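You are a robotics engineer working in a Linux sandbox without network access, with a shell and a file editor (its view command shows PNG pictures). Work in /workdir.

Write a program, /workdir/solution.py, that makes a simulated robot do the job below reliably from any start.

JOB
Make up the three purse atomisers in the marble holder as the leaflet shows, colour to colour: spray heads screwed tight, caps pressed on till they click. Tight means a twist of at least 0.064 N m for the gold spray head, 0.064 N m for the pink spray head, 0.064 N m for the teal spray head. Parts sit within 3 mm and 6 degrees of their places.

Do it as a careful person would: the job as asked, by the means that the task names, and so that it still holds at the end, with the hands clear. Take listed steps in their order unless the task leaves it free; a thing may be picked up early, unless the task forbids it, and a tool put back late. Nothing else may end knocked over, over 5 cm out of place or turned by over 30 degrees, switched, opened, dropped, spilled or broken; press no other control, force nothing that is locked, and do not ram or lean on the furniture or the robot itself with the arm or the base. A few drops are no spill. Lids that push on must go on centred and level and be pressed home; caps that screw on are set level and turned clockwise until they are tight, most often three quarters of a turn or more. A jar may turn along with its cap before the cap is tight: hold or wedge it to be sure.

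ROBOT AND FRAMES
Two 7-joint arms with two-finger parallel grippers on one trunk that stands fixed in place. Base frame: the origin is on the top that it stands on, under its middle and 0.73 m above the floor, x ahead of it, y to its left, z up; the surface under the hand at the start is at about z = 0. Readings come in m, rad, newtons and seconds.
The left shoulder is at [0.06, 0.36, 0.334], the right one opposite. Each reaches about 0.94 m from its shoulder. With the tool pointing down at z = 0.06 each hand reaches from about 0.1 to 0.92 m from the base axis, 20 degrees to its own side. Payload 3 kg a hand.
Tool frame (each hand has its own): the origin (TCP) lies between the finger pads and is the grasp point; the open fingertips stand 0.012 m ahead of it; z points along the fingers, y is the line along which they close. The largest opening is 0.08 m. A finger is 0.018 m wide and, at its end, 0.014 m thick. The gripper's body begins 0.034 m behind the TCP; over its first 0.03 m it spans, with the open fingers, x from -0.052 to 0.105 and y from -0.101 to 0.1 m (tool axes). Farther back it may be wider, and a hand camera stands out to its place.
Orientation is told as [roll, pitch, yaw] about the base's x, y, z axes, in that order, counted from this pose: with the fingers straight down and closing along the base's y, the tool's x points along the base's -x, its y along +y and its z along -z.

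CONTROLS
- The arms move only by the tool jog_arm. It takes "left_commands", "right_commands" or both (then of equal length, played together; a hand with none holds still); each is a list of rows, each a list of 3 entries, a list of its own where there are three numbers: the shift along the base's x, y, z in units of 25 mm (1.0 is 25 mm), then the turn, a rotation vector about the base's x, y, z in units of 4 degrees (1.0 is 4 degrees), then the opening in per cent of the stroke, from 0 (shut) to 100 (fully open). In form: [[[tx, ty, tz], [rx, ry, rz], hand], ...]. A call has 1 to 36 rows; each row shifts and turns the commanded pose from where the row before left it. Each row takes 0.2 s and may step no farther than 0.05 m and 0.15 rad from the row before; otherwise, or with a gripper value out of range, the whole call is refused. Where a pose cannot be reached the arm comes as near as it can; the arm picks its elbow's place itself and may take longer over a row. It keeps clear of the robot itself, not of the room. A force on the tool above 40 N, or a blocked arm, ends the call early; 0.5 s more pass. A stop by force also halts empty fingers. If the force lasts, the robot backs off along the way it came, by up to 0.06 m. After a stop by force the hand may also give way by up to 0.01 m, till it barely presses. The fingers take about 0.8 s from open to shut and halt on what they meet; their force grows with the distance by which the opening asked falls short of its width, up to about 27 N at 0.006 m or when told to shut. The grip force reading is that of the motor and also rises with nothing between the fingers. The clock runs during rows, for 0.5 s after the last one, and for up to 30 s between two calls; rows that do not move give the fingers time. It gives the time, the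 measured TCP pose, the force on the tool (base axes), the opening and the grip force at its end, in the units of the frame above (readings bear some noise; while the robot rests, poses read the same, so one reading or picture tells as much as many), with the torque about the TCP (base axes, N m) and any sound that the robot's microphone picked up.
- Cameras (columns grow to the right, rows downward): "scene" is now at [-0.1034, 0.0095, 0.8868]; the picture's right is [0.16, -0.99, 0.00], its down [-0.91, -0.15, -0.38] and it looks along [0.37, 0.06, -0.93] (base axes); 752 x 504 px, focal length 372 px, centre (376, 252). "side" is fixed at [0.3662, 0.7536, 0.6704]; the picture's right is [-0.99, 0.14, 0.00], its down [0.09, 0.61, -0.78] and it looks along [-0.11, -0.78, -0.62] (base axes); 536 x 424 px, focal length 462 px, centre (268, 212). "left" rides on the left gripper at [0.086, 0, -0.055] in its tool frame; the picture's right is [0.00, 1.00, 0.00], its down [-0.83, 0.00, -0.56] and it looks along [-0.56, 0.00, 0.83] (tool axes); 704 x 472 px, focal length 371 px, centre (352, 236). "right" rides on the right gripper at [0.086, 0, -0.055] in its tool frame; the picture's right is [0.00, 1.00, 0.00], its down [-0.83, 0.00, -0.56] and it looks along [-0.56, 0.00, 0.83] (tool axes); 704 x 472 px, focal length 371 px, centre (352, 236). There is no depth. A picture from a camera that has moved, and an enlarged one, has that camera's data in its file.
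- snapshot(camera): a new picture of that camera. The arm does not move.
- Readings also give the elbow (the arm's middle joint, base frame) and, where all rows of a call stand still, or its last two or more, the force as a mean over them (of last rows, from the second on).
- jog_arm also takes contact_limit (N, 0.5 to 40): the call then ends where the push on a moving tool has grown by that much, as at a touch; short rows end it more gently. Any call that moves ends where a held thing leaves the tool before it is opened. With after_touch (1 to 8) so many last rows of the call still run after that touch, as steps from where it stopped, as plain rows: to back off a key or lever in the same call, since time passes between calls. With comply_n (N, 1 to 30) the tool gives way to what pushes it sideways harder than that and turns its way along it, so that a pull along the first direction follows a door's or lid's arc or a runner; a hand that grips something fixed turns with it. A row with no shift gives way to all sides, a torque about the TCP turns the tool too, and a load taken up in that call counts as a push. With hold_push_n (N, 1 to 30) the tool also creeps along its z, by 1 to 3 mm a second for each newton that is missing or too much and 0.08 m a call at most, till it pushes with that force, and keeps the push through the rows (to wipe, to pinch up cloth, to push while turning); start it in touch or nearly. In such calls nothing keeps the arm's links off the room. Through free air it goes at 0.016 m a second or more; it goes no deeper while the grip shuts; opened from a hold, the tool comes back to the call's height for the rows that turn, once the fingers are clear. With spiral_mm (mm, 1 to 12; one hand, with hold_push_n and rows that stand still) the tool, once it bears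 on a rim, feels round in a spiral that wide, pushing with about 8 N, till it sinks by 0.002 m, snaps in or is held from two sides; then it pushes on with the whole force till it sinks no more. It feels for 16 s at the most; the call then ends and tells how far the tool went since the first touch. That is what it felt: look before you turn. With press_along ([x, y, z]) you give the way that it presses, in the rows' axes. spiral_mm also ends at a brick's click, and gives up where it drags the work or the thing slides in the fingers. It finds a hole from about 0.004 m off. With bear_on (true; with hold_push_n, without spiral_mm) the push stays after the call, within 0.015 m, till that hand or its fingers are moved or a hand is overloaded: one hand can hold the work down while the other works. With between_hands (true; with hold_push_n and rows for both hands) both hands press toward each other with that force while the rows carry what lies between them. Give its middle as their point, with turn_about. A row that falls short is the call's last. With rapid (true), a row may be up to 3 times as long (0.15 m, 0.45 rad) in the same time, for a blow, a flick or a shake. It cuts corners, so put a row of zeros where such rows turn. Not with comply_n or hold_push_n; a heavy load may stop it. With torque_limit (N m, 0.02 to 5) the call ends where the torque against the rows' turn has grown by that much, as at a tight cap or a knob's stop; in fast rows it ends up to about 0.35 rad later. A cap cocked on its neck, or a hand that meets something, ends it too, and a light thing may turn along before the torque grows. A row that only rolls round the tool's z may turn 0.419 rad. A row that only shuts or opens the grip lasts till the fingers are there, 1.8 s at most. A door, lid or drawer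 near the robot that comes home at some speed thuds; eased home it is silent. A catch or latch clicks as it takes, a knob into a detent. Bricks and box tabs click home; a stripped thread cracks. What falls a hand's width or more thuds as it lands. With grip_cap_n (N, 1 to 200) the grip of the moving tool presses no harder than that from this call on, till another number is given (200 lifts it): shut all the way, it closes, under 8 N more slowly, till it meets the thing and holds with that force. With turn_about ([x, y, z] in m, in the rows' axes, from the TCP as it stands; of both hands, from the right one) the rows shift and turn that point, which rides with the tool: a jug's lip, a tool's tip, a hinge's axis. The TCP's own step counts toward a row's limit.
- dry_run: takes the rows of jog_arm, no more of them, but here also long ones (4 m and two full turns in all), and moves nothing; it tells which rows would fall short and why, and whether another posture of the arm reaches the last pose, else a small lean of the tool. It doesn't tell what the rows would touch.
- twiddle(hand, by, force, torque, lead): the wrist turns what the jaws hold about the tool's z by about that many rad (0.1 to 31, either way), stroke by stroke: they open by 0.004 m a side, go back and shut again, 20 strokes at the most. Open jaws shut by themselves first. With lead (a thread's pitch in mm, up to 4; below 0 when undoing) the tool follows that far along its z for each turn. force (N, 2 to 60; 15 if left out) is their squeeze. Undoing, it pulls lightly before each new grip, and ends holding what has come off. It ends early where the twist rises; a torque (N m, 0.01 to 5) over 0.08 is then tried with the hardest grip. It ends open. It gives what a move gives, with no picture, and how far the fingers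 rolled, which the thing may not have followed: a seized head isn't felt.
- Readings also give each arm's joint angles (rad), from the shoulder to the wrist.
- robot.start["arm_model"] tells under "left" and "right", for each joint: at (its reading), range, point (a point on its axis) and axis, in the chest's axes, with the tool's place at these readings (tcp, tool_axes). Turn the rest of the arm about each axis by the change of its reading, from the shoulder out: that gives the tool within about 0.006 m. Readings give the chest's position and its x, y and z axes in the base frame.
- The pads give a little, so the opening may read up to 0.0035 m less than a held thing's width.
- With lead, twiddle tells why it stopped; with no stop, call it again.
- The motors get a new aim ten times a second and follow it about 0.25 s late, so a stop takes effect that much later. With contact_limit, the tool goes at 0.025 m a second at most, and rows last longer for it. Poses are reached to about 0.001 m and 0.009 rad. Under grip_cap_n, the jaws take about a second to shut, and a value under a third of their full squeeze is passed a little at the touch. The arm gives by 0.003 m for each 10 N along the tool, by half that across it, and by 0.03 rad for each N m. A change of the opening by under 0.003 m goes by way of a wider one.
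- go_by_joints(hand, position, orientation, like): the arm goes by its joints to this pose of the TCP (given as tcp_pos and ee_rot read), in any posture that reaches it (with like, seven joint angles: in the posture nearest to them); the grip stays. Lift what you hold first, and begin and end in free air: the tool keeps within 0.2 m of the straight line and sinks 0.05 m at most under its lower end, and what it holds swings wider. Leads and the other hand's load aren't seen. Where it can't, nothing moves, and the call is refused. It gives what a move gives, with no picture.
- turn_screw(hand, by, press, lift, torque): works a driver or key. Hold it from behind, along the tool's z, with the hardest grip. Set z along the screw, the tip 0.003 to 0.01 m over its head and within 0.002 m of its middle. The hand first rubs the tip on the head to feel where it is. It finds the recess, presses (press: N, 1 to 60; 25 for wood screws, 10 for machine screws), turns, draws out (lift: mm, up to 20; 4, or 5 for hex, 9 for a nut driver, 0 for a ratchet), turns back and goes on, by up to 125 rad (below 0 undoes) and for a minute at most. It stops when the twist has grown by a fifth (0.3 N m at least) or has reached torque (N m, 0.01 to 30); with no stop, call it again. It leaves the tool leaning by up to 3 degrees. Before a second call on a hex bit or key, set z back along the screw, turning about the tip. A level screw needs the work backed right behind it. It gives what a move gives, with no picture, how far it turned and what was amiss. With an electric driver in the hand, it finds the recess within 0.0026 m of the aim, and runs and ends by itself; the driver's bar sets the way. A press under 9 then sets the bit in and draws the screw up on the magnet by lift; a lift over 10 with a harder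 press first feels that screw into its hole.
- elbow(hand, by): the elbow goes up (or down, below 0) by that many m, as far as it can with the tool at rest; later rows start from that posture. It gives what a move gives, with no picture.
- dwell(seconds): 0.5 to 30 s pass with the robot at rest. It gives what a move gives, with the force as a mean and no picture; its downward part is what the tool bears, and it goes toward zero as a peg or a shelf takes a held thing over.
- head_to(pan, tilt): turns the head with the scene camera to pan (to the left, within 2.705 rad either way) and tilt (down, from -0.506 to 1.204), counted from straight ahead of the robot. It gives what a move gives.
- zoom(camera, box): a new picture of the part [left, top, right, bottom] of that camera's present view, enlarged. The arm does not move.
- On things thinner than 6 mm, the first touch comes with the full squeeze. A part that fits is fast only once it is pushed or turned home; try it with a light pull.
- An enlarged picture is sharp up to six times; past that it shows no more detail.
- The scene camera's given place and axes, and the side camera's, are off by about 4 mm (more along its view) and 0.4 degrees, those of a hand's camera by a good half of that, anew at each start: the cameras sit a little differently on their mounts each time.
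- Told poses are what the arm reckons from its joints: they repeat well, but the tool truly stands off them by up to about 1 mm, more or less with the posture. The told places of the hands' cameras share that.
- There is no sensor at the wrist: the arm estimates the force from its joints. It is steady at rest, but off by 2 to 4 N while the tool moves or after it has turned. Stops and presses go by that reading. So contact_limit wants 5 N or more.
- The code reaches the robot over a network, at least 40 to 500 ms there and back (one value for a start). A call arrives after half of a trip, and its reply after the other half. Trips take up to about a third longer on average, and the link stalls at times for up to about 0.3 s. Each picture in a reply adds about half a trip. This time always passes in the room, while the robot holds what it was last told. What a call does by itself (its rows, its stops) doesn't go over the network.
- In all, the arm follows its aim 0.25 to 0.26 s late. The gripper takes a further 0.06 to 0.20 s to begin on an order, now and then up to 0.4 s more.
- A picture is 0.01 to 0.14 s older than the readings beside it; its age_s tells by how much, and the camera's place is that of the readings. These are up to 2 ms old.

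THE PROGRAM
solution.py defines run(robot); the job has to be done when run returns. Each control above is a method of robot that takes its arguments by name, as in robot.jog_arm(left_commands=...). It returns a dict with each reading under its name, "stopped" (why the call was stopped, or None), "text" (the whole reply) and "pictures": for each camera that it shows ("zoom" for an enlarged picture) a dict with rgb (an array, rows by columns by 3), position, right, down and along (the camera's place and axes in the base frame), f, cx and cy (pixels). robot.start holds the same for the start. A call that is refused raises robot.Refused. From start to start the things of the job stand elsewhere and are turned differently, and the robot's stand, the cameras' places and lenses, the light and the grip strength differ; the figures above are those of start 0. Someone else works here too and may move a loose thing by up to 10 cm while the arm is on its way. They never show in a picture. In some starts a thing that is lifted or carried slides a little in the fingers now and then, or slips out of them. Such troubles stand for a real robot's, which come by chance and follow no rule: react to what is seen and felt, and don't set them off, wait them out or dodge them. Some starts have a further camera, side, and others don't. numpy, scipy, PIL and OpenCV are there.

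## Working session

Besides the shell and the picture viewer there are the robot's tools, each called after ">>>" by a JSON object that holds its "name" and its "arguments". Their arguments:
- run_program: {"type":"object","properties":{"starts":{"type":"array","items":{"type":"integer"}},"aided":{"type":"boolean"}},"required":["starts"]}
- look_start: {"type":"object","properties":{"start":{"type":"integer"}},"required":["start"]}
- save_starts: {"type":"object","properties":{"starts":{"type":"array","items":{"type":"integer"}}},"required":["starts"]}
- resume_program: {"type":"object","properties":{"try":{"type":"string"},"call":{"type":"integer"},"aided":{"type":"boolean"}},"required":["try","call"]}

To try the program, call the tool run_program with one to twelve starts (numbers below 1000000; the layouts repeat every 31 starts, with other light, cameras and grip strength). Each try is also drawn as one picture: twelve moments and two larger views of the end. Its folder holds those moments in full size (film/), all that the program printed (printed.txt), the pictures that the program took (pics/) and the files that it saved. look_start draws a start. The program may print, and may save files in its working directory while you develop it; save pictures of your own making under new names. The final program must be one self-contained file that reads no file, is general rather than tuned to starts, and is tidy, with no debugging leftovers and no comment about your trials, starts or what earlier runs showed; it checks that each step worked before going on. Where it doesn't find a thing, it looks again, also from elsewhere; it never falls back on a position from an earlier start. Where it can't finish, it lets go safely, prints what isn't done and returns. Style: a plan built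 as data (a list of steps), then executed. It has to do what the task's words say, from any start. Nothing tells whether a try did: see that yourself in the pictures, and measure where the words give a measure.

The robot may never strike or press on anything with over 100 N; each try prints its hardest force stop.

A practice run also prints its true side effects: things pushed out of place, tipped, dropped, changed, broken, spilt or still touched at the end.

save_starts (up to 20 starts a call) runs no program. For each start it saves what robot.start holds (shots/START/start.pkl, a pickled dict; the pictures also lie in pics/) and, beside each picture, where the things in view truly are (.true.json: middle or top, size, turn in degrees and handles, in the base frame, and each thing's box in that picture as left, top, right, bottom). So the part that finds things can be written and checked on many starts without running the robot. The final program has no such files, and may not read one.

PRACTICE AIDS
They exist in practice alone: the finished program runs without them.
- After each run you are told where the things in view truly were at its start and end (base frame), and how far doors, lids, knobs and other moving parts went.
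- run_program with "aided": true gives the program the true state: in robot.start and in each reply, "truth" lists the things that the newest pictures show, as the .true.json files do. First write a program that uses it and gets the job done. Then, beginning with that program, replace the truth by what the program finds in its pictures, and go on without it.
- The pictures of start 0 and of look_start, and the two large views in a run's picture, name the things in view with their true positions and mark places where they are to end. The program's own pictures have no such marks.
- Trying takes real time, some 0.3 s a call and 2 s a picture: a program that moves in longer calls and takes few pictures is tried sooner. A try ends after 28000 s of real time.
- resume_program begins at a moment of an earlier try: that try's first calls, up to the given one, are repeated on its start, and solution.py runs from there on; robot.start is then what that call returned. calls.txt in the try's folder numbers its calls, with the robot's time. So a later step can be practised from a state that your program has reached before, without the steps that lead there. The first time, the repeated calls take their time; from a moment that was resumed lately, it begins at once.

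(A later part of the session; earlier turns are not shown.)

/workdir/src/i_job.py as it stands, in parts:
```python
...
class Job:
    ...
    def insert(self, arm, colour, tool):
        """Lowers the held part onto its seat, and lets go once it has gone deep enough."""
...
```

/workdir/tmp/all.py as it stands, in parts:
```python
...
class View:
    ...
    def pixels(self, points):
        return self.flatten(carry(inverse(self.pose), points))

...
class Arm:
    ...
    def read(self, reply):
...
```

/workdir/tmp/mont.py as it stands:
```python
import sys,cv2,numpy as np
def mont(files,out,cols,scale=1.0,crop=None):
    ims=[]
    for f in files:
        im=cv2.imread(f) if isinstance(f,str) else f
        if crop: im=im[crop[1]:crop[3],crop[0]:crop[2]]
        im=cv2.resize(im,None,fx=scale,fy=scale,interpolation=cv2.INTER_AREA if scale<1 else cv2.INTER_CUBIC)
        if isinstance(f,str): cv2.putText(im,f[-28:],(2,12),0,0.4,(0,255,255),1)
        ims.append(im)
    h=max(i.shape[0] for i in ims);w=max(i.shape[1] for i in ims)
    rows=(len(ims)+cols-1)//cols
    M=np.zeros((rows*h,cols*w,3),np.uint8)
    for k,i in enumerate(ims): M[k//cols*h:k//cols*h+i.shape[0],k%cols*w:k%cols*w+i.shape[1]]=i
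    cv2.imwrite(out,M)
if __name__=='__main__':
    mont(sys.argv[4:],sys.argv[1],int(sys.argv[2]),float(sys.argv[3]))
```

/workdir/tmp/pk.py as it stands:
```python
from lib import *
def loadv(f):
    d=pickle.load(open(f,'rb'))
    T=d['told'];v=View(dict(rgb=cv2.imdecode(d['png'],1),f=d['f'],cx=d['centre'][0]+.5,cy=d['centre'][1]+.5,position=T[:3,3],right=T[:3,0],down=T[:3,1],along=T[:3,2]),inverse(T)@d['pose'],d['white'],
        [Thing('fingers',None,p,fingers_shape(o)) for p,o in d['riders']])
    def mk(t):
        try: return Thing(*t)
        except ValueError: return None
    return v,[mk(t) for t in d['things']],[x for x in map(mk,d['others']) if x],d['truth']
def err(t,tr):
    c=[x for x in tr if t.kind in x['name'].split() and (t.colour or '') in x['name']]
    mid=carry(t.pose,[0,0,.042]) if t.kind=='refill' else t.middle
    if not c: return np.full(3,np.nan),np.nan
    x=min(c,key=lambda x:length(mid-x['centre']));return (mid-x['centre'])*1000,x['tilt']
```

>>> {"name": "run_program", "arguments": {"starts": [0,1,2,9,20,22], "aided": true}}

```text
start 0: the program ran to its end; ended at 900 s after 370 calls; force stops 0; side effects: none; picture: runs/015_start0/film.png
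truly, at the start (base frame, m): marble holder middle [0.329, 0.052, 0.015], turned 131.0 degrees; gold atomiser case middle [0.154, 0.074, 0.035], turned 47.0 degrees; perfume refill middle [0.187, 0.313, 0.046], turned -90.0 degrees; pink atomiser case middle [0.274, 0.378, 0.035], turned -118.0 degrees; perfume refill middle [0.187, 0.257, 0.046], turned -90.0 degrees; teal atomiser case middle [0.397, 0.245, 0.035], turned 116.0 degrees; perfume refill middle [0.188, 0.201, 0.046], turned -90.0 degrees; gold spray head middle [0.46, -0.198, 0.012], turned 84.0 degrees; gold atomiser cap middle [0.093, -0.084, 0.019], turned 28.0 degrees; pink spray head middle [0.29, -0.337, 0.022], turned -28.0 degrees; pink atomiser cap middle [0.063, -0.201, 0.019], turned -130.0 degrees; teal spray head middle [0.126, -0.176, 0.022], turned 178.0 degrees; teal atomiser cap middle [0.411, -0.176, 0.019], turned -177.0 degrees; purse spray leaflet middle [0.556, 0.03, 0.133], turned -88.0 degrees; refill board middle [0.227, 0.257, 0.008], turned -90.0 degrees; cap board middle [0.26, -0.185, 0.006], turned -90.0 degrees
truly, at the end (base frame, m): marble holder middle [0.329, 0.052, 0.015], turned 131.0 degrees; gold atomiser case middle [0.364, -0.001, 0.043], turned -138.0 degrees; perfume refill middle [0.283, 0.092, 0.054], turned -4.0 degrees; pink atomiser case middle [0.323, 0.046, 0.043], turned -139.0 degrees; perfume refill middle [0.323, 0.045, 0.054], turned -106.0 degrees; teal atomiser case middle [0.283, 0.093, 0.043], turned -139.0 degrees; perfume refill middle [0.364, -0.001, 0.054], turned -78.0 degrees; gold spray head middle [0.364, -0.001, 0.09], turned -123.0 degrees; gold atomiser cap middle [0.364, -0.001, 0.099], turned 44.0 degrees; pink spray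 head middle [0.323, 0.046, 0.09], turned -17.0 degrees; pink atomiser cap middle [0.323, 0.046, 0.099], turned 139.0 degrees; teal spray head middle [0.283, 0.093, 0.09], turned 73.0 degrees; teal atomiser cap middle [0.283, 0.093, 0.099], turned -45.0 degrees
! moving gold head 101 to 101 lean 90
All three atomisers are made up.
real 1186 cpu 51

start 1: the program ran to its end; ended at 926 s after 400 calls; force stops 0; side effects: none; picture: runs/015_start1/film.png
truly, at the start (base frame, m): marble holder middle [0.264, 0.021, 0.015], turned -90.0 degrees; gold atomiser case middle [0.348, 0.109, 0.035], turned -112.0 degrees; perfume refill middle [0.22, 0.321, 0.046], turned -90.0 degrees; pink atomiser case middle [0.153, 0.236, 0.035], turned -70.0 degrees; perfume refill middle [0.22, 0.265, 0.046], turned -90.0 degrees; teal atomiser case middle [0.388, 0.306, 0.035], turned 136.0 degrees; perfume refill middle [0.22, 0.209, 0.046], turned -90.0 degrees; gold spray head middle [0.357, 0.031, 0.022], turned 124.0 degrees; gold atomiser cap middle [0.049, -0.208, 0.019], turned -31.0 degrees; pink spray head middle [0.105, -0.163, 0.022], turned 169.0 degrees; pink atomiser cap middle [0.21, -0.307, 0.015], turned -151.0 degrees; teal spray head middle [0.394, -0.216, 0.022], turned 169.0 degrees; teal atomiser cap middle [0.119, 0.01, 0.019], turned -28.0 degrees; purse spray leaflet middle [0.552, 0.112, 0.133], turned -84.0 degrees; refill board middle [0.26, 0.265, 0.008], turned -90.0 degrees; cap board middle [0.26, -0.185, 0.006], turned -90.0 degrees
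truly, at the end (base frame, m): marble holder middle [0.264, 0.021, 0.015], turned -90.0 degrees; gold atomiser case middle [0.272, 0.083, 0.043], turned -90.0 degrees; perfume refill middle [0.273, -0.04, 0.054], turned 16.0 degrees; pink atomiser case middle [0.272, 0.021, 0.043], turned -90.0 degrees; perfume refill middle [0.273, 0.021, 0.054], turned -137.0 degrees; teal atomiser case middle [0.273, -0.041, 0.043], turned 91.0 degrees; perfume refill middle [0.272, 0.084, 0.054], turned -102.0 degrees; gold spray head middle [0.272, 0.083, 0.09], turned -160.0 degrees; gold atomiser cap middle [0.272, 0.083, 0.099], turned -158.0 degrees; pink spray head middle [0.272, 0.021, 0.09], turned 18.0 degrees; pink atomiser cap middle [0.272, 0.021, 0.099], turned 25.0 degrees; teal spray head middle [0.273, -0.041, 0.09], turned -107.0 degrees; teal atomiser cap middle [0.273, -0.041, 0.099], turned -93.0 degrees
! 258 fit the head of the teal atomiser the fingers did not close on the head
! moving pink cap 90 to 90 lean -53
All three atomisers are made up.
real 1200 cpu 52

start 2: the program ran to its end; ended at 1007 s after 425 calls; force stops 0; side effects: none; picture: runs/015_start2/film.png
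truly, at the start (base frame, m): marble holder middle [0.363, -0.018, 0.015], turned -1.0 degrees; gold atomiser case middle [0.179, 0.305, 0.035], turned 81.0 degrees; perfume refill middle [0.243, 0.31, 0.046], turned -82.0 degrees; pink atomiser case middle [0.183, 0.194, 0.035], turned -128.0 degrees; perfume refill middle [0.25, 0.254, 0.046], turned -82.0 degrees; teal atomiser case middle [0.439, 0.217, 0.035], turned 113.0 degrees; perfume refill middle [0.258, 0.199, 0.046], turned -82.0 degrees; gold spray head middle [0.204, -0.122, 0.022], turned -4.0 degrees; gold atomiser cap middle [0.198, -0.056, 0.019], turned 173.0 degrees; pink spray head middle [0.303, -0.371, 0.022], turned 110.0 degrees; pink atomiser cap middle [0.445, -0.268, 0.019], turned 85.0 degrees; teal spray head middle [0.374, -0.117, 0.022], turned 115.0 degrees; teal atomiser cap middle [0.431, -0.138, 0.019], turned -150.0 degrees; purse spray leaflet middle [0.606, -0.015, 0.133], turned -92.0 degrees; cap board middle [0.31, -0.235, 0.006], turned -90.0 degrees; refill board middle [0.29, 0.26, 0.008], turned -82.0 degrees
truly, at the end (base frame, m): marble holder middle [0.363, -0.018, 0.015], turned -1.0 degrees; gold atomiser case middle [0.302, -0.009, 0.043], turned 89.0 degrees; perfume refill middle [0.301, -0.009, 0.054], turned -114.0 degrees; pink atomiser case middle [0.364, -0.01, 0.043], turned -3.0 degrees; perfume refill middle [0.426, -0.012, 0.054], turned -72.0 degrees; teal atomiser case middle [0.426, -0.012, 0.043], turned -1.0 degrees; perfume refill middle [0.363, -0.01, 0.054], turned -138.0 degrees; gold spray head middle [0.302, -0.009, 0.09], turned 105.0 degrees; gold atomiser cap middle [0.302, -0.009, 0.099], turned 123.0 degrees; pink spray head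 middle [0.364, -0.01, 0.09], turned 167.0 degrees; pink atomiser cap middle [0.364, -0.01, 0.099], turned -104.0 degrees; teal spray head middle [0.426, -0.012, 0.09], turned 40.0 degrees; teal atomiser cap middle [0.426, -0.012, 0.099], turned -15.0 degrees
! moving None refill 0 to 0 lean 0
! moving gold case 0 to 0 lean -30
! stuck case gold 20.3
! stuck case pink 18.9
! slid refill [ 1.46  1.97 -3.21 -0.31 -0.05  0.03]
! slid head [-0.75  0.18 -7.28  0.12  0.26 -0.01]
All three atomisers are made up.
real 1320 cpu 66

start 9: the program ran to its end; ended at 1088 s after 503 calls; force stops 0; side effects: none; picture: runs/015_start9/film.png
truly, at the start (base frame, m): marble holder middle [0.364, -0.013, 0.015], turned -94.0 degrees; gold atomiser case middle [0.132, 0.001, 0.035], turned -52.0 degrees; perfume refill middle [0.243, 0.262, 0.046], turned -84.0 degrees; pink atomiser case middle [0.183, -0.107, 0.035], turned 79.0 degrees; perfume refill middle [0.248, 0.206, 0.046], turned -84.0 degrees; teal atomiser case middle [0.148, 0.234, 0.035], turned 179.0 degrees; perfume refill middle [0.253, 0.15, 0.046], turned -84.0 degrees; gold spray head middle [0.305, -0.414, 0.022], turned -59.0 degrees; gold atomiser cap middle [0.368, -0.349, 0.019], turned 20.0 degrees; pink spray head middle [0.247, 0.035, 0.022], turned 47.0 degrees; pink atomiser cap middle [0.274, -0.106, 0.019], turned -41.0 degrees; teal spray head middle [0.226, -0.384, 0.022], turned 52.0 degrees; teal atomiser cap middle [0.515, -0.225, 0.015], turned -149.0 degrees; purse spray leaflet middle [0.56, 0.035, 0.133], turned -88.0 degrees; cap board middle [0.259, -0.235, 0.006], turned -90.0 degrees
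truly, at the end (base frame, m): marble holder middle [0.364, -0.013, 0.015], turned -94.0 degrees; gold atomiser case middle [0.376, 0.048, 0.043], turned -93.0 degrees; perfume refill middle [0.369, -0.075, 0.054], turned -135.0 degrees; pink atomiser case middle [0.372, -0.013, 0.043], turned 88.0 degrees; perfume refill middle [0.371, -0.014, 0.054], turned -66.0 degrees; teal atomiser case middle [0.368, -0.075, 0.043], turned 177.0 degrees; perfume refill middle [0.376, 0.049, 0.054], turned -120.0 degrees; gold spray head middle [0.376, 0.048, 0.09], turned 132.0 degrees; gold atomiser cap middle [0.376, 0.048, 0.099], turned 88.0 degrees; pink spray head middle [0.372, -0.013, 0.09], turned -137.0 degrees; pink atomiser cap middle [0.372, -0.013, 0.099], turned -10.0 degrees; teal spray head middle [0.368, -0.075, 0.09], turned 172.0 degrees; teal atomiser cap middle [0.368, -0.075, 0.099], turned -171.0 degrees
! stuck case pink 20.2
! stuck case teal 19.8
! slid cap [-4.96 -0.9  -0.47  0.12  0.04  0.02]
! stuck cap teal 31.0
! stuck cap teal 31.7
! stuck cap teal 31.5
! stuck cap teal 31.3
! stuck cap teal 32.1
! stuck cap teal 30.8
! 388 fit the cap of the teal atomiser the cap does not go home
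! stuck cap teal 32.1
! stuck cap teal 31.0
! stuck cap teal 31.0
! stuck cap teal 31.1
! stuck cap teal 31.3
! stuck cap teal 31.0
! 451 fit the cap of the teal atomiser the cap does not go home
! look at [ 0.21 -0.    0.01] True
All three atomisers are made up.
real 1449 cpu 60

start 20: the program ran to its end; ended at 932 s after 388 calls; force stops 0; side effects: none; picture: runs/015_start20/film.png
truly, at the start (base frame, m): marble holder middle [0.332, 0.002, 0.015], turned -90.0 degrees; gold atomiser case middle [0.184, 0.118, 0.014], turned -96.0 degrees; perfume refill middle [0.252, 0.277, 0.046], turned -76.0 degrees; pink atomiser case middle [0.256, 0.328, 0.035], turned 138.0 degrees; perfume refill middle [0.265, 0.222, 0.046], turned -76.0 degrees; teal atomiser case middle [0.428, 0.027, 0.035], turned 19.0 degrees; perfume refill middle [0.278, 0.168, 0.046], turned -76.0 degrees; gold spray head middle [0.448, -0.389, 0.022], turned -141.0 degrees; gold atomiser cap middle [0.346, -0.379, 0.019], turned -87.0 degrees; pink spray head middle [0.437, -0.295, 0.022], turned 103.0 degrees; pink atomiser cap middle [0.261, -0.399, 0.019], turned -15.0 degrees; teal spray head middle [0.165, -0.063, 0.022], turned 111.0 degrees; teal atomiser cap middle [0.232, -0.082, 0.019], turned -44.0 degrees; purse spray leaflet middle [0.612, -0.074, 0.133], turned -93.0 degrees; cap board middle [0.305, -0.244, 0.006], turned -92.0 degrees
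truly, at the end (base frame, m): marble holder middle [0.332, 0.002, 0.015], turned -90.0 degrees; gold atomiser case middle [0.34, 0.063, 0.043], turned 91.0 degrees; perfume refill middle [0.34, -0.059, 0.054], turned -125.0 degrees; pink atomiser case middle [0.34, 0.001, 0.043], turned 92.0 degrees; perfume refill middle [0.34, 0.001, 0.054], turned -75.0 degrees; teal atomiser case middle [0.341, -0.06, 0.043], turned 91.0 degrees; perfume refill middle [0.34, 0.063, 0.054], turned -108.0 degrees; gold spray head middle [0.34, 0.063, 0.09], turned 163.0 degrees; gold atomiser cap middle [0.34, 0.063, 0.099], turned -103.0 degrees; pink spray head middle [0.34, 0.001, 0.09], turned 59.0 degrees; pink atomiser cap middle [0.34, 0.001, 0.099], turned -73.0 degrees; teal spray head middle [0.341, -0.06, 0.09], turned 69.0 degrees; teal atomiser cap middle [0.341, -0.06, 0.099], turned -112.0 degrees
! moving gold case 90 to 0 lean 70
! stuck case pink 20.5
! stuck case pink 19.9
All three atomisers are made up.
real 1244 cpu 46

start 22: the program ran to its end; ended at 1206 s after 483 calls; force stops 0; side effects: none; picture: runs/015_start22/film.png
truly, at the start (base frame, m): marble holder middle [0.27, 0.04, 0.015], turned -90.0 degrees; gold atomiser case middle [0.23, 0.386, 0.035], turned 135.0 degrees; perfume refill middle [0.22, 0.32, 0.046], turned -90.0 degrees; pink atomiser case middle [0.183, -0.073, 0.035], turned 57.0 degrees; perfume refill middle [0.22, 0.264, 0.046], turned -90.0 degrees; teal atomiser case middle [0.163, 0.255, 0.026], turned 0.0 degrees; perfume refill middle [0.22, 0.208, 0.046], turned -90.0 degrees; gold spray head middle [0.383, -0.28, 0.022], turned -170.0 degrees; gold atomiser cap middle [0.359, -0.039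, 0.019], turned -132.0 degrees; pink spray head middle [0.114, 0.056, 0.022], turned -143.0 degrees; pink atomiser cap middle [0.186, 0.02, 0.019], turned -8.0 degrees; teal spray head middle [0.262, -0.341, 0.022], turned 75.0 degrees; teal atomiser cap middle [0.125, -0.078, 0.019], turned -1.0 degrees; purse spray leaflet middle [0.504, 0.017, 0.133], turned -89.0 degrees; refill board middle [0.26, 0.264, 0.008], turned -90.0 degrees; cap board middle [0.26, -0.185, 0.006], turned -90.0 degrees
truly, at the end (base frame, m): marble holder middle [0.27, 0.04, 0.015], turned -90.0 degrees; gold atomiser case middle [0.278, 0.102, 0.043], turned -179.0 degrees; perfume refill middle [0.279, 0.103, 0.054], turned -148.0 degrees; pink atomiser case middle [0.278, 0.04, 0.043], turned -179.0 degrees; perfume refill middle [0.279, 0.04, 0.054], turned -20.0 degrees; teal atomiser case middle [0.278, -0.022, 0.043], turned 90.0 degrees; perfume refill middle [0.277, -0.022, 0.054], turned -116.0 degrees; gold spray head middle [0.278, 0.102, 0.09], turned 87.0 degrees; gold atomiser cap middle [0.278, 0.102, 0.099], turned -146.0 degrees; pink spray head middle [0.278, 0.04, 0.09], turned -95.0 degrees; pink atomiser cap middle [0.278, 0.04, 0.099], turned 100.0 degrees; teal spray head middle [0.278, -0.022, 0.09], turned -164.0 degrees; teal atomiser cap middle [0.278, -0.022, 0.099], turned -3.0 degrees
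! 13 look over the table the holder is not where it was seen
! moving None refill 0 to 0 lean 0
! moving None refill 0 to 0 lean 0
! 136 fit the case of the teal atomiser the fingers do not get down to the case
! 150 fit the case of the teal atomiser the fingers do not get down to the case
! look at [0.16 0.26 0.02] True
! moving None refill 0 to 0 lean 0
! look at [0.16 0.26 0.02] True
All three atomisers are made up.
real 1439 cpu 84
```

```bash
cd /workdir/runs; grep -B9 -A14 "did not close" 015_start1/log.txt | cut -c1-220; echo; echo; grep -B32 "stuck case pink 20.5" 015_start20/log.txt | cut -c1-200
```

```text
    #246 t552.0 twiddle l {'by': 1.6, 'force': 20, 'torque': 0.085, 'lead': 2} p[272.5  22.   95.3] F[0.4, -1.7, 3.7] M[0.13, 0.05, -0.19] o35.9 g0.1 ['fingers rolled: 0.925', 'strokes: 3', 'stopped: the twist at the wri
    #247 t570.2 twiddle l {'by': 1.6, 'force': 20, 'torque': 0.085, 'lead': 2} p[272.2  22.1  95. ] F[0.7, -2.6, 5.3] M[0.35, 0.01, -0.3] o35.2 g0.0 ['fingers rolled: 0.035', 'strokes: 2', 'stopped: the twist at the wris
seat [np.float64(0.9477102945413416)] [ 0.9   1.22  0.82  0.09 -0.16  0.41]
   pink head at [273.   20.5  91. ] tilt 0.2 | err [ 1.  -1.5  1. ] true tilt 0 yaw 17.0
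== fit the head of the teal atomiser 249
take left [  -0.    0.   26.   -0.   -0. -165.] 0.98
   teal head at [ 394.2 -216.6   22.3] tilt 0.0 | err [ 0.2 -0.6  0.3] true tilt 0 yaw 169.0
    #257 t586.3 jog_arm l {'contact_limit': 8} p[ 394.8 -216.4   26.3] F[-0.3, -3.0, -1.0] M[0.23, -0.05, -0.03] o40.0 g0.2 
    #258 t587.7 jog_arm l {'grip_cap_n': 200} p[ 394.8 -216.3   26.3] F[-0.6, -2.6, -0.6] M[0.17, -0.08, -0.07] o0.0 g19.2 
! 258 fit the head of the teal atomiser the fingers did not close on the head
   None holder at [263.9  21.2  15. ] tilt 0.0 | err [-0.1  0.2 -0. ] true tilt 0 dyaw 0.5
cap way pink 0.44 0.85
cap way gold 0.96 0.04
cap way teal 0.97 0.04
  0.96 teal head at [ 492.  -213.2   22.1] tilt 0.0 | err [-0.   0.8  0.1] true tilt 0 yaw 167.0
  0.96 pink cap at [ 210.6 -307.    15. ] tilt 90.0 | err [ 0.6 -0.  -0. ] true tilt 90 yaw -151.0
  0.89 gold cap at [  49.4 -208.8   18.5] tilt 0.0 | err [ 0.4 -0.8 -0.5] true tilt 0 yaw -31.0
  0.84 teal cap at [118.3   8.7  18.5] tilt 0.0 | err [-0.7 -1.3 -0.5] true tilt 0 yaw -28.0
== fit the head of the teal atomiser 267
take left [  0.   0.  26.  -0.  -0. -30.] 0.96
   teal head at [ 492.1 -214.1   22.2] tilt 0.0 | err [ 0.1 -0.1  0.2] true tilt 0 yaw 167.0
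    #275 t619.0 jog_arm l {'contact_limit': 8} p[ 492.1 -213.8   26.4] F[-0.5, -1.3, 1.0] M[0.13, -0.17, 0.01] o40.0 g0.1 
    #276 t620.4 jog_arm l {'grip_cap_n': 200} p[ 492.1 -213.7   26.3] F[-0.8, -1.3, 0.7] M[0.09, -0.19, 0.01] o21.8 g25.1 
    #280 t628.1 jog_arm l {'contact_limit': 8} p[272.4 -40.9 139.6] F[-0.6, -1.6, -0.8] M[0.1, 0.07, 0.15] o21.8 g24.9 


held 0.84 0 0 [ 0.38  0.34 -0.15  0.25 -0.07 -0.15]
base [np.float64(1.0)]
   gold case at [339.3  63.6  83.2] tilt 0.4 | err [ 0.3  0.6 -0.8] true tilt 0 dyaw 0.6
   None holder at [332.7   2.   15. ] tilt 0.0 | err [ 0.7  0.  -0. ] true tilt 0 dyaw 0.5
change 14.3 miss [-1.24 -0.3   0.15  0.09  0.43  0.43]
held 0.82 0 0 [-0.12  0.03 -0.04  0.03  0.14 -0.01]
base [np.float64(0.9952960577371032)]
   gold case at [339.   64.4  68.8] tilt 0.6 | err [-0.   0.4 -0.2] true tilt 0 dyaw 0.1
   None holder at [332.4   2.1  14.8] tilt 0.0 | err [ 0.4  0.1 -0.2] true tilt 0 dyaw 0.6
change 0.49 miss [-0.27 -0.45  0.42  0.05 -0.3  -0.37]
    #69 t138.5 jog_arm r {'contact_limit': 7} p[339.7  64.1  57.6] F[-1.9, -0.2, 2.0] M[0.02, -0.31, 0.21] o27.5 g31.0 ["stopped in row 12 (right hand): the force on the tool changed by as much as was
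short 0.5
seat [np.float64(0.773752317838071)] [-0.22  0.62 -0.59  0.59 -0.04  0.63]
   gold case at [339.6  64.2  42.4] tilt 0.6 | err [-0.4  0.2 -0.6] true tilt 0 dyaw 0.2
== fit the case of the pink atomiser 72
take right [ 0.  0. 50.  0. -0. 90.] 0.71
   pink case at [255.3 328.2  35. ] tilt 0.1 | err [-0.7  0.2 -0. ] true tilt 0 dyaw -0.2
    #79 t152.4 jog_arm r {'contact_limit': 8} p[255.9 328.5  49.4] F[0.4, -1.3, 0.0] M[0.16, 0.05, 0.09] o38.6 g0.1 
    #80 t153.7 jog_arm r {'grip_cap_n': 200} p[255.9 328.5  49.5] F[0.4, -1.1, 0.0] M[0.14, 0.02, 0.09] o27.5 g31.8 
    #84 t162.5 jog_arm r {'contact_limit': 8} p[340.8   1.6  97.6] F[0.7, -1.3, 0.5] M[0.16, -0.06, 0.04] o27.5 g30.8 
held 0.92 0 0 [ 0.75 -0.46 -0.15 -0.08 -0.03  0.07]
base [np.float64(1.0)]
   pink case at [341.    1.5  82.9] tilt 0.1 | err [-0.   0.5 -0.1] true tilt 0 dyaw -0.3
   None holder at [332.4   1.9  15.1] tilt 0.0 | err [ 0.4 -0.1  0.1] true tilt 0 dyaw 0.5
change 13.86 miss [-0.06  0.61 -0.04 -0.42  0.08  0.38]
held 0.93 0 0 [ 0.02 -0.32  0.03 -0.2   0.   -0.05]
base [np.float64(0.9877390808321016)]
   pink case at [339.8   1.8  69.2] tilt 0.5 | err [-0.2 -0.2  0.2] true tilt 0 dyaw 0.1
   None holder at [332.2   1.8  15.1] tilt 0.0 | err [ 0.2 -0.2  0.1] true tilt 0 dyaw 0.5
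change 0.72 miss [-0.59 -0.3   0.35 -0.02  0.3  -0.08]
    #93 t173.3 jog_arm r {'contact_limit': 7} p[340.4   2.5  77.9] F[-1.2, 0.3, -1.1] M[-0.04, 0.02, -0.01] o27.5 g30.8 ["stopped in row 5 (right hand): the force on the tool changed by as much as was
short 20.5
! stuck case pink 20.5
```

```bash
cd /workdir/runs && grep -h -B3 "stuck case" 015_start*/log.txt | grep -v -e "^short" | sed 's/\["stopped in row \([0-9]*\).*asked/row \1/' | cut -c1-260; python3 - <<'E'
import re,glob,numpy as np
np.set_printoptions(precision=2,suppress=True)
for f in sorted(glob.glob('/workdir/runs/015_*/log.txt')):
    m=np.array([[float(v) for v in x.split()] for x in re.findall(r'miss \[(.*?)\]',open(f).read())])
    d=np.linalg.norm(m[:,:2],axis=1);print(f[14:26],len(m),m.std(0),np.percentile(d,[50,75,90,100]))
E
```

```text
change 0.48 miss [ 0.54 -0.44 -0.32  0.18  0.22 -0.22]
    #103 t196.2 jog_arm l {'contact_limit': 7} p[302.4  -9.   79.2] F[0.6, 1.9, -1.2] M[-0.2, -0.09, 0.01] o27.5 g30.6 row 4; the commanded pose now lies on the row's line, as far along as the tool got"]
! stuck case gold 20.3
--
change 0.74 miss [ 0.21 -0.56 -0.77  0.22  0.13  0.19]
    #135 t248.1 jog_arm r {'contact_limit': 7} p[364.7  -9.9  77. ] F[-0.2, -1.3, -1.0] M[0.21, 0.03, -0.04] o27.5 g31.6 row 5; the commanded pose now lies on the row's line, as far along as the tool got"]
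! stuck case pink 18.9
--
change 0.72 miss [-0.59 -0.3   0.35 -0.02  0.3  -0.08]
    #93 t173.3 jog_arm r {'contact_limit': 7} p[340.4   2.5  77.9] F[-1.2, 0.3, -1.1] M[-0.04, 0.02, -0.01] o27.5 g30.8 row 5; the commanded pose now lies on the row's line, as far along as the tool got"]
! stuck case pink 20.5
--
change 0.59 miss [-0.1   0.24  0.27 -0.06 -0.14  0.44]
    #99 t180.8 jog_arm r {'contact_limit': 7} p[340.3   2.2  77.5] F[0.2, -0.5, -0.1] M[0.05, 0.14, 0.01] o27.5 g31.5 row 4; the commanded pose now lies on the row's line, as far along as the tool got"]
! stuck case pink 19.9
--
change 0.28 miss [-0.13 -0.08  0.34  0.12  0.32  0.15]
    #69 t117.0 jog_arm l {'contact_limit': 7} p[372.3 -14.1  78.9] F[-1.6, 0.5, -1.0] M[-0.06, -0.17, -0.02] o27.7 g25.3 row 4; the commanded pose now lies on the row's line, as far along as the tool got"]
! stuck case pink 20.2
--
change 0.45 miss [-0.28 -0.05 -0.17 -0.14 -0.05  0.07]
    #94 t155.2 jog_arm r {'contact_limit': 7} p[368.5 -76.  102.1] F[0.6, 0.6, 0.7] M[-0.1, -0.04, -0.14] o22.8 g24.8 row 4; the commanded pose now lies on the row's line, as far along as the tool got"]
! stuck case teal 19.8
015_start0/l 24 [0.28 0.12 0.42 0.15 0.17 0.18] [0.2  0.33 0.4  1.05]
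015_start1/l 26 [0.29 0.25 0.4  0.21 0.19 0.21] [0.27 0.41 0.65 0.89]
015_start2/l 26 [0.35 0.26 0.36 0.18 0.19 0.17] [0.34 0.52 0.69 0.84]
015_start20/ 26 [0.4  0.29 0.35 0.22 0.23 0.25] [0.35 0.6  0.67 1.28]
015_start22/ 25 [0.3  0.28 0.35 0.17 0.17 0.18] [0.31 0.42 0.84 0.93]
015_start9/l 47 [0.32 0.23 0.34 0.2  0.2  0.2 ] [0.28 0.4  0.64 1.27]
```

```bash
cd /workdir/runs && grep -A22 "== fit the cap of the teal" 015_start9/log.txt | head -24 | cut -c1-200; ls 015_start9/*.jpg | sed -n 52,58p
```

```text
== fit the cap of the teal atomiser 331
take right [ -4.78  -0.64  23.04   7.2  -54.68  13.83] 0.88
   teal cap at [ 515.3 -223.5   15. ] tilt 90.0 | err [0.3 1.5 0. ] true tilt 90 yaw -149.0
    #339 t845.4 jog_arm r {'contact_limit': 8} p[ 517.3 -228.1   23.6] F[2.7, 2.6, 0.9] M[-0.19, 0.3, 0.25] o40.1 g0.1 ["stopped in row 28 (right hand): the force on the tool changed by as much as was
    #340 t846.6 jog_arm r {'grip_cap_n': 200} p[ 517.4 -228.2   23.8] F[3.4, 3.0, 0.8] M[-0.19, 0.17, 0.16] o28.5 g25.0 
    #345 t857.6 jog_arm r {'contact_limit': 8} p[372.5 -81.9 154.1] F[-1.6, 2.0, -0.2] M[-0.13, 0.02, 0.21] o28.5 g24.6 
held 0.57 8 -30 [-4.96 -0.9  -0.47  0.12  0.04  0.02]
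! slid cap [-4.96 -0.9  -0.47  0.12  0.04  0.02]
base [np.float64(0.8041161677308533)]
   teal cap at [371.2 -78.3 148.5] tilt 0.3 | err [ 5.2 -2.3 -1.5] true tilt 180 yaw 55.0
   teal head at [367.2 -73.9  90.2] tilt 0.0 | err [-0.8  1.1  0.2] true tilt 0 yaw 173.0
change 14.75 miss [-0.01  0.24 -0.01  0.29  0.09 -0.38]
held 0.62 8 -30 [-0.04  0.1  -0.   -0.03 -0.01  0.03]
base [np.float64(0.7983451373126614)]
   teal cap at [366.9 -74.2 135. ] tilt 0.5 | err [ 4.9 -3.2 -1. ] true tilt 180 yaw 55.0
   teal head at [367.4 -74.2  89.8] tilt 0.0 | err [-0.6  0.8 -0.2] true tilt 0 yaw 173.0
change 0.5 miss [ 0.22  0.32 -0.64  0.12 -0.2  -0.18]
    #352 t866.4 jog_arm r {'contact_limit': 15} p[369.7 -78.1 134.9] F[1.6, 1.3, 3.4] M[0.08, 0.08, 0.05] o28.5 g24.8 ["stopped in row 6 (right hand): the force on the tool changed by as much as was a
short 31.0
! stuck cap teal 31.0
held 0.58 8 -30 [-0.    0.02  0.01 -0.07 -0.02  0.03]
base [np.float64(0.83264810157166)]
   teal cap at [366.5 -74.4 134.1] tilt 0.3 | err [ 4.5 -2.4 -0.9] true tilt 180 yaw 56.0
--
015_start9/v324_052_align.jpg
015_start9/v331_053_seat.jpg
015_start9/v335_054_take.jpg
015_start9/v346_055_align.jpg
015_start9/v348_056_align.jpg
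015_start9/v354_057_align.jpg
015_start9/v360_058_align.jpg
```

```bash
cd /workdir/runs && grep -n -e "cap way" -e "teal cap at" 015_start9/log.txt | head -8 | cut -c1-200; grep -h "cap way" 01[45]*/log.txt | awk '{print $3,$4,$5}' | sort -k3 -n | tr '\n' ';'; python3 - <<'E'
import sys; sys.path.insert(0,'/workdir/tmp')
from pk import *
v,T,o,tr=loadv(glob.glob('/workdir/runs/015_start9/*001_over.pkl')[0])
c=[t for t in T if t.kind=='cap' and t.colour=='teal'][0]
x,y=v.pixels(c.middle).astype(int);cv2.imwrite('/tmp/c.png',cv2.resize(v.rgb[y-60:y+60,x-90:x+90,::-1],(704,472)))
E
python3 ../tmp/mont.py /tmp/m.png 3 0.6 /tmp/c.png 015_start9/v335_054_take.jpg 015_start9/v346_055_align.jpg
```

```text
8:cap way pink 0.91 0.02
9:cap way gold 0.83 0.02
10:cap way teal 0.71 0.59
15:  0.95 teal cap at [ 510.9 -222.3   20.9] tilt 105.7 | err [-4.1  2.7  5.9] true tilt 90 yaw -149.0
302:   teal cap at [ 515.3 -223.5   15. ] tilt 90.0 | err [0.3 1.5 0. ] true tilt 90 yaw -149.0
309:   teal cap at [371.2 -78.3 148.5] tilt 0.3 | err [ 5.2 -2.3 -1.5] true tilt 180 yaw 55.0
314:   teal cap at [366.9 -74.2 135. ] tilt 0.5 | err [ 4.9 -3.2 -1. ] true tilt 180 yaw 55.0
322:   teal cap at [366.5 -74.4 134.1] tilt 0.3 | err [ 4.5 -2.4 -0.9] true tilt 180 yaw 56.0
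gold 0.83 0.02;gold 0.83 0.02;gold 0.83 0.02;gold 0.83 0.02;gold 0.83 0.02;gold 0.83 0.02;gold 0.83 0.02;gold 0.83 0.02;gold 0.83 0.02;gold 0.83 0.02;gold 0.83 0.02;gold 0.97 0.02;gold 0.97 0.02;pink 0.82 0.02;pink 0.82 0.02;pink 0.82 0.02;pink 0.82 0.02;pink 0.82 0.02;pink 0.82 0.02;pink 0.82 0.02;pink 0.82 0.02;pink 0.82 0.02;pink 0.82 0.02;pink 0.82 0.02;pink 0.82 0.02;pink 0.82 0.02;pink 0.82 0.02;pink 0.82 0.02;pink 0.82 0.02;pink 0.82 0.02;pink 0.82 0.02;pink 0.82 0.02;pink 0.91 0.02;pink 0.91 0.02;pink 0.91 0.02;pink 0.91 0.02;pink 0.91 0.02;pink 0.91 0.02;pink 0.95 0.02;pink 0.95 0.02;pink 0.95 0.02;pink 0.95 0.02;gold 0.83 0.03;gold 0.83 0.03;gold 0.83 0.03;gold 0.83 0.03;gold 0.83 0.03;gold 0.83 0.03;gold 0.88 0.03;gold 0.88 0.03;gold 0.88 0.03;gold 0.88 0.03;gold 0.88 0.03;gold 0.88 0.03;gold 0.88 0.03;gold 0.88 0.03;gold 0.88 0.03;gold 0.88 0.03;gold 0.88 0.03;gold 0.88 0.03;gold 0.88 0.03;gold 0.88 0.03;gold 0.94 0.03;gold 0.94 0.03;gold 0.94 0.03;gold 0.94 0.03;gold 0.94 0.03;gold 0.94 0.03;gold 0.94 0.03;gold 0.94 0.03;gold 0.94 0.03;gold 0.94 0.03;gold 0.94 0.03;gold 0.94 0.03;gold 0.94 0.03;gold 0.94 0.03;gold 0.94 0.03;gold 0.94 0.03;gold 0.94 0.03;gold 0.94 0.03;gold 0.94 0.03;gold 0.96 0.03;gold 0.96 0.03;gold 0.96 0.03;gold 0.96 0.03;gold 0.96 0.03;gold 0.96 0.03;gold 0.96 0.03;gold 0.96 0.03;gold 0.97 0.03;gold 0.97 0.03;gold 0.97 0.03;gold 0.97 0.03;gold 0.97 0.03;gold 0.97 0.03;gold 0.97 0.03;gold 0.97 0.03;gold 0.97 0.03;gold 0.97 0.03;gold 0.97 0.03;gold 0.97 0.03;gold 0.97 0.03;gold 0.97 0.03;gold 0.97 0.03;gold 0.97 0.03;gold 0.97 0.03;gold 0.97 0.03;pink 0.85 0.03;pink 0.85 0.03;pink 0.85 0.03;pink 0.85 0.03;pink 0.85 0.03;pink 0.85 0.03;pink 0.91 0.03;pink 0.91 0.03;pink 0.91 0.03;pink 0.91 0.03;pink 0.91 0.03;pink 0.95 0.03;pink 0.95 0.03;pink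 0.95 0.03;pink 0.95 0.03;pink 0.95 0.03;pink 0.95 0.03;pink 0.95 0.03;pink 0.95 0.03;pink 0.95 0.03;pink 0.95 0.03;pink 0.96 0.03;pink 0.96 0.03;pink 0.96 0.03;pink 0.96 0.03;pink 0.96 0.03;pink 0.96 0.03;pink 0.96 0.03;pink 0.96 0.03;pink 0.96 0.03;pink 0.96 0.03;pink 0.96 0.03;pink 0.96 0.03;pink 0.96 0.03;pink 0.96 0.03;pink 0.96 0.03;pink 0.96 0.03;pink 0.96 0.03;pink 0.96 0.03;pink 0.96 0.03;pink 0.96 0.03;teal 0.96 0.03;teal 0.96 0.03;teal 0.96 0.03;teal 0.96 0.03;teal 0.96 0.03;gold 0.83 0.04;gold 0.83 0.04;gold 0.83 0.04;gold 0.83 0.04;gold 0.83 0.04;gold 0.83 0.04;gold 0.96 0.04;gold 0.96 0.04;pink 0.85 0.04;pink 0.85 0.04;pink 0.85 0.04;pink 0.85 0.04;pink 0.85 0.04;pink 0.85 0.04;teal 0.85 0.04;teal 0.85 0.04;teal 0.85 0.04;teal 0.85 0.04;teal 0.85 0.04;teal 0.85 0.04;teal 0.85 0.04;teal 0.85 0.04;teal 0.85 0.04;teal 0.85 0.04;teal 0.85 0.04;teal 0.85 0.04;teal 0.85 0.04;teal 0.85 0.04;teal 0.85 0.04;teal 0.85 0.04;teal 0.85 0.04;teal 0.85 0.04;teal 0.85 0.04;teal 0.93 0.04;teal 0.93 0.04;teal 0.93 0.04;teal 0.93 0.04;teal 0.93 0.04;teal 0.93 0.04;teal 0.96 0.04;teal 0.96 0.04;teal 0.96 0.04;teal 0.96 0.04;teal 0.96 0.04;teal 0.96 0.04;teal 0.96 0.04;teal 0.96 0.04;teal 0.96 0.04;teal 0.97 0.04;teal 0.97 0.04;teal 0.97 0.04;teal 0.97 0.04;teal 0.97 0.04;teal 0.97 0.04;teal 0.97 0.04;teal 0.97 0.04;teal 0.97 0.04;teal 0.97 0.04;teal 0.97 0.04;teal 0.85 0.05;teal 0.85 0.05;teal 0.85 0.05;teal 0.85 0.05;teal 0.85 0.05;teal 0.85 0.05;teal 0.85 0.05;teal 0.85 0.05;teal 0.85 0.05;teal 0.85 0.05;teal 0.85 0.05;teal 0.85 0.05;teal 0.85 0.05;teal 0.85 0.05;teal 0.85 0.05;teal 0.85 0.05;teal 0.93 0.05;teal 0.93 0.05;teal 0.93 0.05;teal 0.93 0.05;teal 0.93 0.05;teal 0.93 0.05;teal 0.97 0.05;teal 0.85 0.06;teal 0.85 0.06;teal 0.85 0.06;teal 0.85 0.06;teal -0.46 0.07;pink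 -0.52 0.08;teal -0.47 0.08;teal -0.46 0.09;teal -0.47 0.09;teal -0.47 0.09;teal 0.46 0.09;teal 0.46 0.09;teal 0.46 0.1;teal 0.17 0.14;teal 0.71 0.58;teal 0.71 0.59;teal 0.71 0.59;pink 0.44 0.84;pink 0.44 0.84;pink 0.44 0.85;pink 0.44 0.85;pink 0.44 0.86;pink 0.44 0.86;pink -0.44 0.9;pink -0.44 0.9;pink -0.44 0.9;pink -0.44 0.9;pink -0.44 0.91;teal 0.5 1.34;
```

View /tmp/m.png

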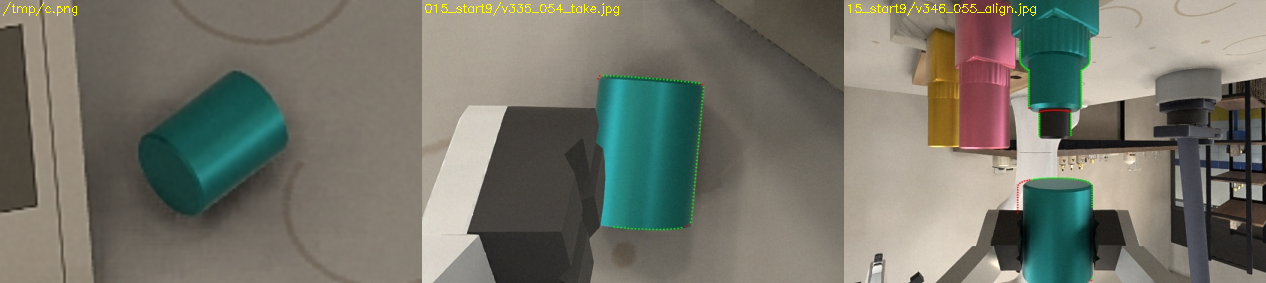

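```bash
cd /workdir/runs && head -12 015_start22/log.txt | cut -c1-160; grep -B4 "do not get down" 015_start22/log.txt | cut -c1-170;  grep -A9 "look at .0.16" 015_start22/log.txt | tail -10| cut -c1-170; sed -n 1,14p 015_start22/calls.txt | cut -c1-100; ls 015_start22/pics | grep zoom.png | head -9; ls 015_start22/*take.jpg
```

```text
== look over the table 0
calib left [-1.87  1.29 -0.   -0.08  0.17 -0.06] [ 0.79 -0.45 -1.7  -0.18 -0.11 -0.04] [1.   0.48 0.85]
! 13 look over the table the holder is not where it was seen
== look over the table 13
calib left [-0.91  1.8   0.   -0.01 -0.01  0.01] [ 0.24 -1.48 -1.4  -0.27  0.11  0.07] [1.   0.96 0.97]
   None holder at [270.3  40.   15. ] tilt 0.0 | err [ 0.3 -0.   0. ] true tilt 0 dyaw 0.0
calib right [ 0.01 -0.5  -0.   -0.06  0.   -0.04] [-1.03  0.26 -2.04 -0.06  0.25  0.18] [1. 1. 1.]
   None holder at [269.8  40.   15. ] tilt 0.1 | err [-0.2 -0.  -0. ] true tilt 0 dyaw -0.0
calib scene [-0.31 -0.51 -9.05  0.04  0.02  0.04] [np.float64(1.0)]
   None holder at [269.8  40.   15. ] tilt 0.0 | err [-0.2 -0.  -0. ] true tilt 0 dyaw -0.0
cap way pink 0.95 0.03
cap way gold 0.88 0.03
  0.65 None refill at [219.  208.2  46. ] tilt 0.0 | err [-1.   0.2 -0. ] true tilt 0 yaw -90.0
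take right [ -5.39   0.74  76.99  -5.24 -19.54 -29.69] 0.62
   teal case at [162.9 254.8  25.4] tilt 67.9 | err [-0.1 -0.2 -0.6] true tilt 68 dyaw -4.5
    #136 t279.9 jog_arm r {'contact_limit': 8} p[199.3 261.1  52. ] F[0.9, 1.2, 0.6] M[0.26, -0.05, 0.05] o44.2 g0.0 ["stopped in row 18 (right hand): the force on the to
! 136 fit the case of the teal atomiser the fingers do not get down to the case
--
== fit the case of the teal atomiser 143
take left [-5.85  0.28 75.81  0.   -0.   15.  ] 0.64
   teal case at [162.6 255.9  24.9] tilt 68.8 | err [-0.4 -0.1 -1.1] true tilt 68 dyaw 13.7
    #150 t306.1 jog_arm l {'contact_limit': 8} p[198.6 261.1  50.2] F[1.1, -0.6, 3.0] M[0.07, -0.2, -0.06] o38.6 g0.0 ["stopped in row 19 (left hand): the force on the to
! 150 fit the case of the teal atomiser the fingers do not get down to the case
! look at [0.16 0.26 0.02] True
  0.74 teal case at [160.  255.8  21.7] tilt 68.0 | err [-3.  -0.2 -4.3] true tilt 68 dyaw 6.9
take right [ -5.66  -0.01  50.69   0.   -20.    -0.  ] 0.59
   teal case at [162.9 255.9  26.1] tilt 67.8 | err [-0.1 -0.1  0.1] true tilt 68 dyaw 7.5
    #197 t395.3 jog_arm r {'contact_limit': 8} p[175.3 257.6  36.6] F[1.2, -0.3, 1.9] M[0.09, 0.11, -0.07] o38.2 g0.0 
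    #198 t396.6 jog_arm r {'grip_cap_n': 200} p[175.2 257.6  36.8] F[0.6, -0.2, 2.9] M[0.1, 0.11, -0.1] o27.6 g38.2 
    #202 t407.5 jog_arm r {'contact_limit': 8} p[277.8 -27.3  98.4] F[0.0, -1.9, -2.7] M[0.11, 0.09, -0.05] o27.6 g37.8 
held 0.84 0 0 [-0.06  0.59  0.2   0.28  0.2  -0.2 ]
base [np.float64(0.9768842613110021)]
   teal case at [277.5 -22.1  83.1] tilt 0.6 | err [-0.5  0.9  0.1] true tilt 1 dyaw -0.5
1 1.3 s jog_arm
2 2.6 s jog_arm
3 3.9 s jog_arm
4 5.3 s jog_arm
5 7.4 s go_by_joints
6 9.6 s go_by_joints
7 9.9 s zoom
8 13.3 s go_by_joints
9 13.6 s zoom
10 17.3 s go_by_joints
11 17.5 s zoom
12 21.3 s go_by_joints
13 21.5 s zoom
14 26.6 s go_by_joints
008_zoom.png
011_zoom.png
013_zoom.png
016_zoom.png
019_zoom.png
021_zoom.png
024_zoom.png
026_zoom.png
030_zoom.png
015_start22/v039_002_take.jpg
015_start22/v059_006_take.jpg
015_start22/v084_010_take.jpg
015_start22/v108_012_take.jpg
015_start22/v132_014_take.jpg
015_start22/v146_016_take.jpg
015_start22/v164_019_take.jpg
015_start22/v193_022_take.jpg
015_start22/v218_026_take.jpg
015_start22/v247_031_take.jpg
015_start22/v272_035_take.jpg
015_start22/v290_039_take.jpg
015_start22/v327_045_take.jpg
015_start22/v367_051_take.jpg
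015_start22/v413_057_take.jpg
015_start22/v436_061_take.jpg
015_start22/v460_065_take.jpg
```

```bash
cd /workdir/runs/015_start22 && python3 ../../tmp/mont.py /tmp/m.png 3 0.6 pics/011_zoom.png pics/013_zoom.png pics/021_zoom.png v132_014_take.jpg v146_016_take.jpg v193_022_take.jpg
```

```text
(no output)
```

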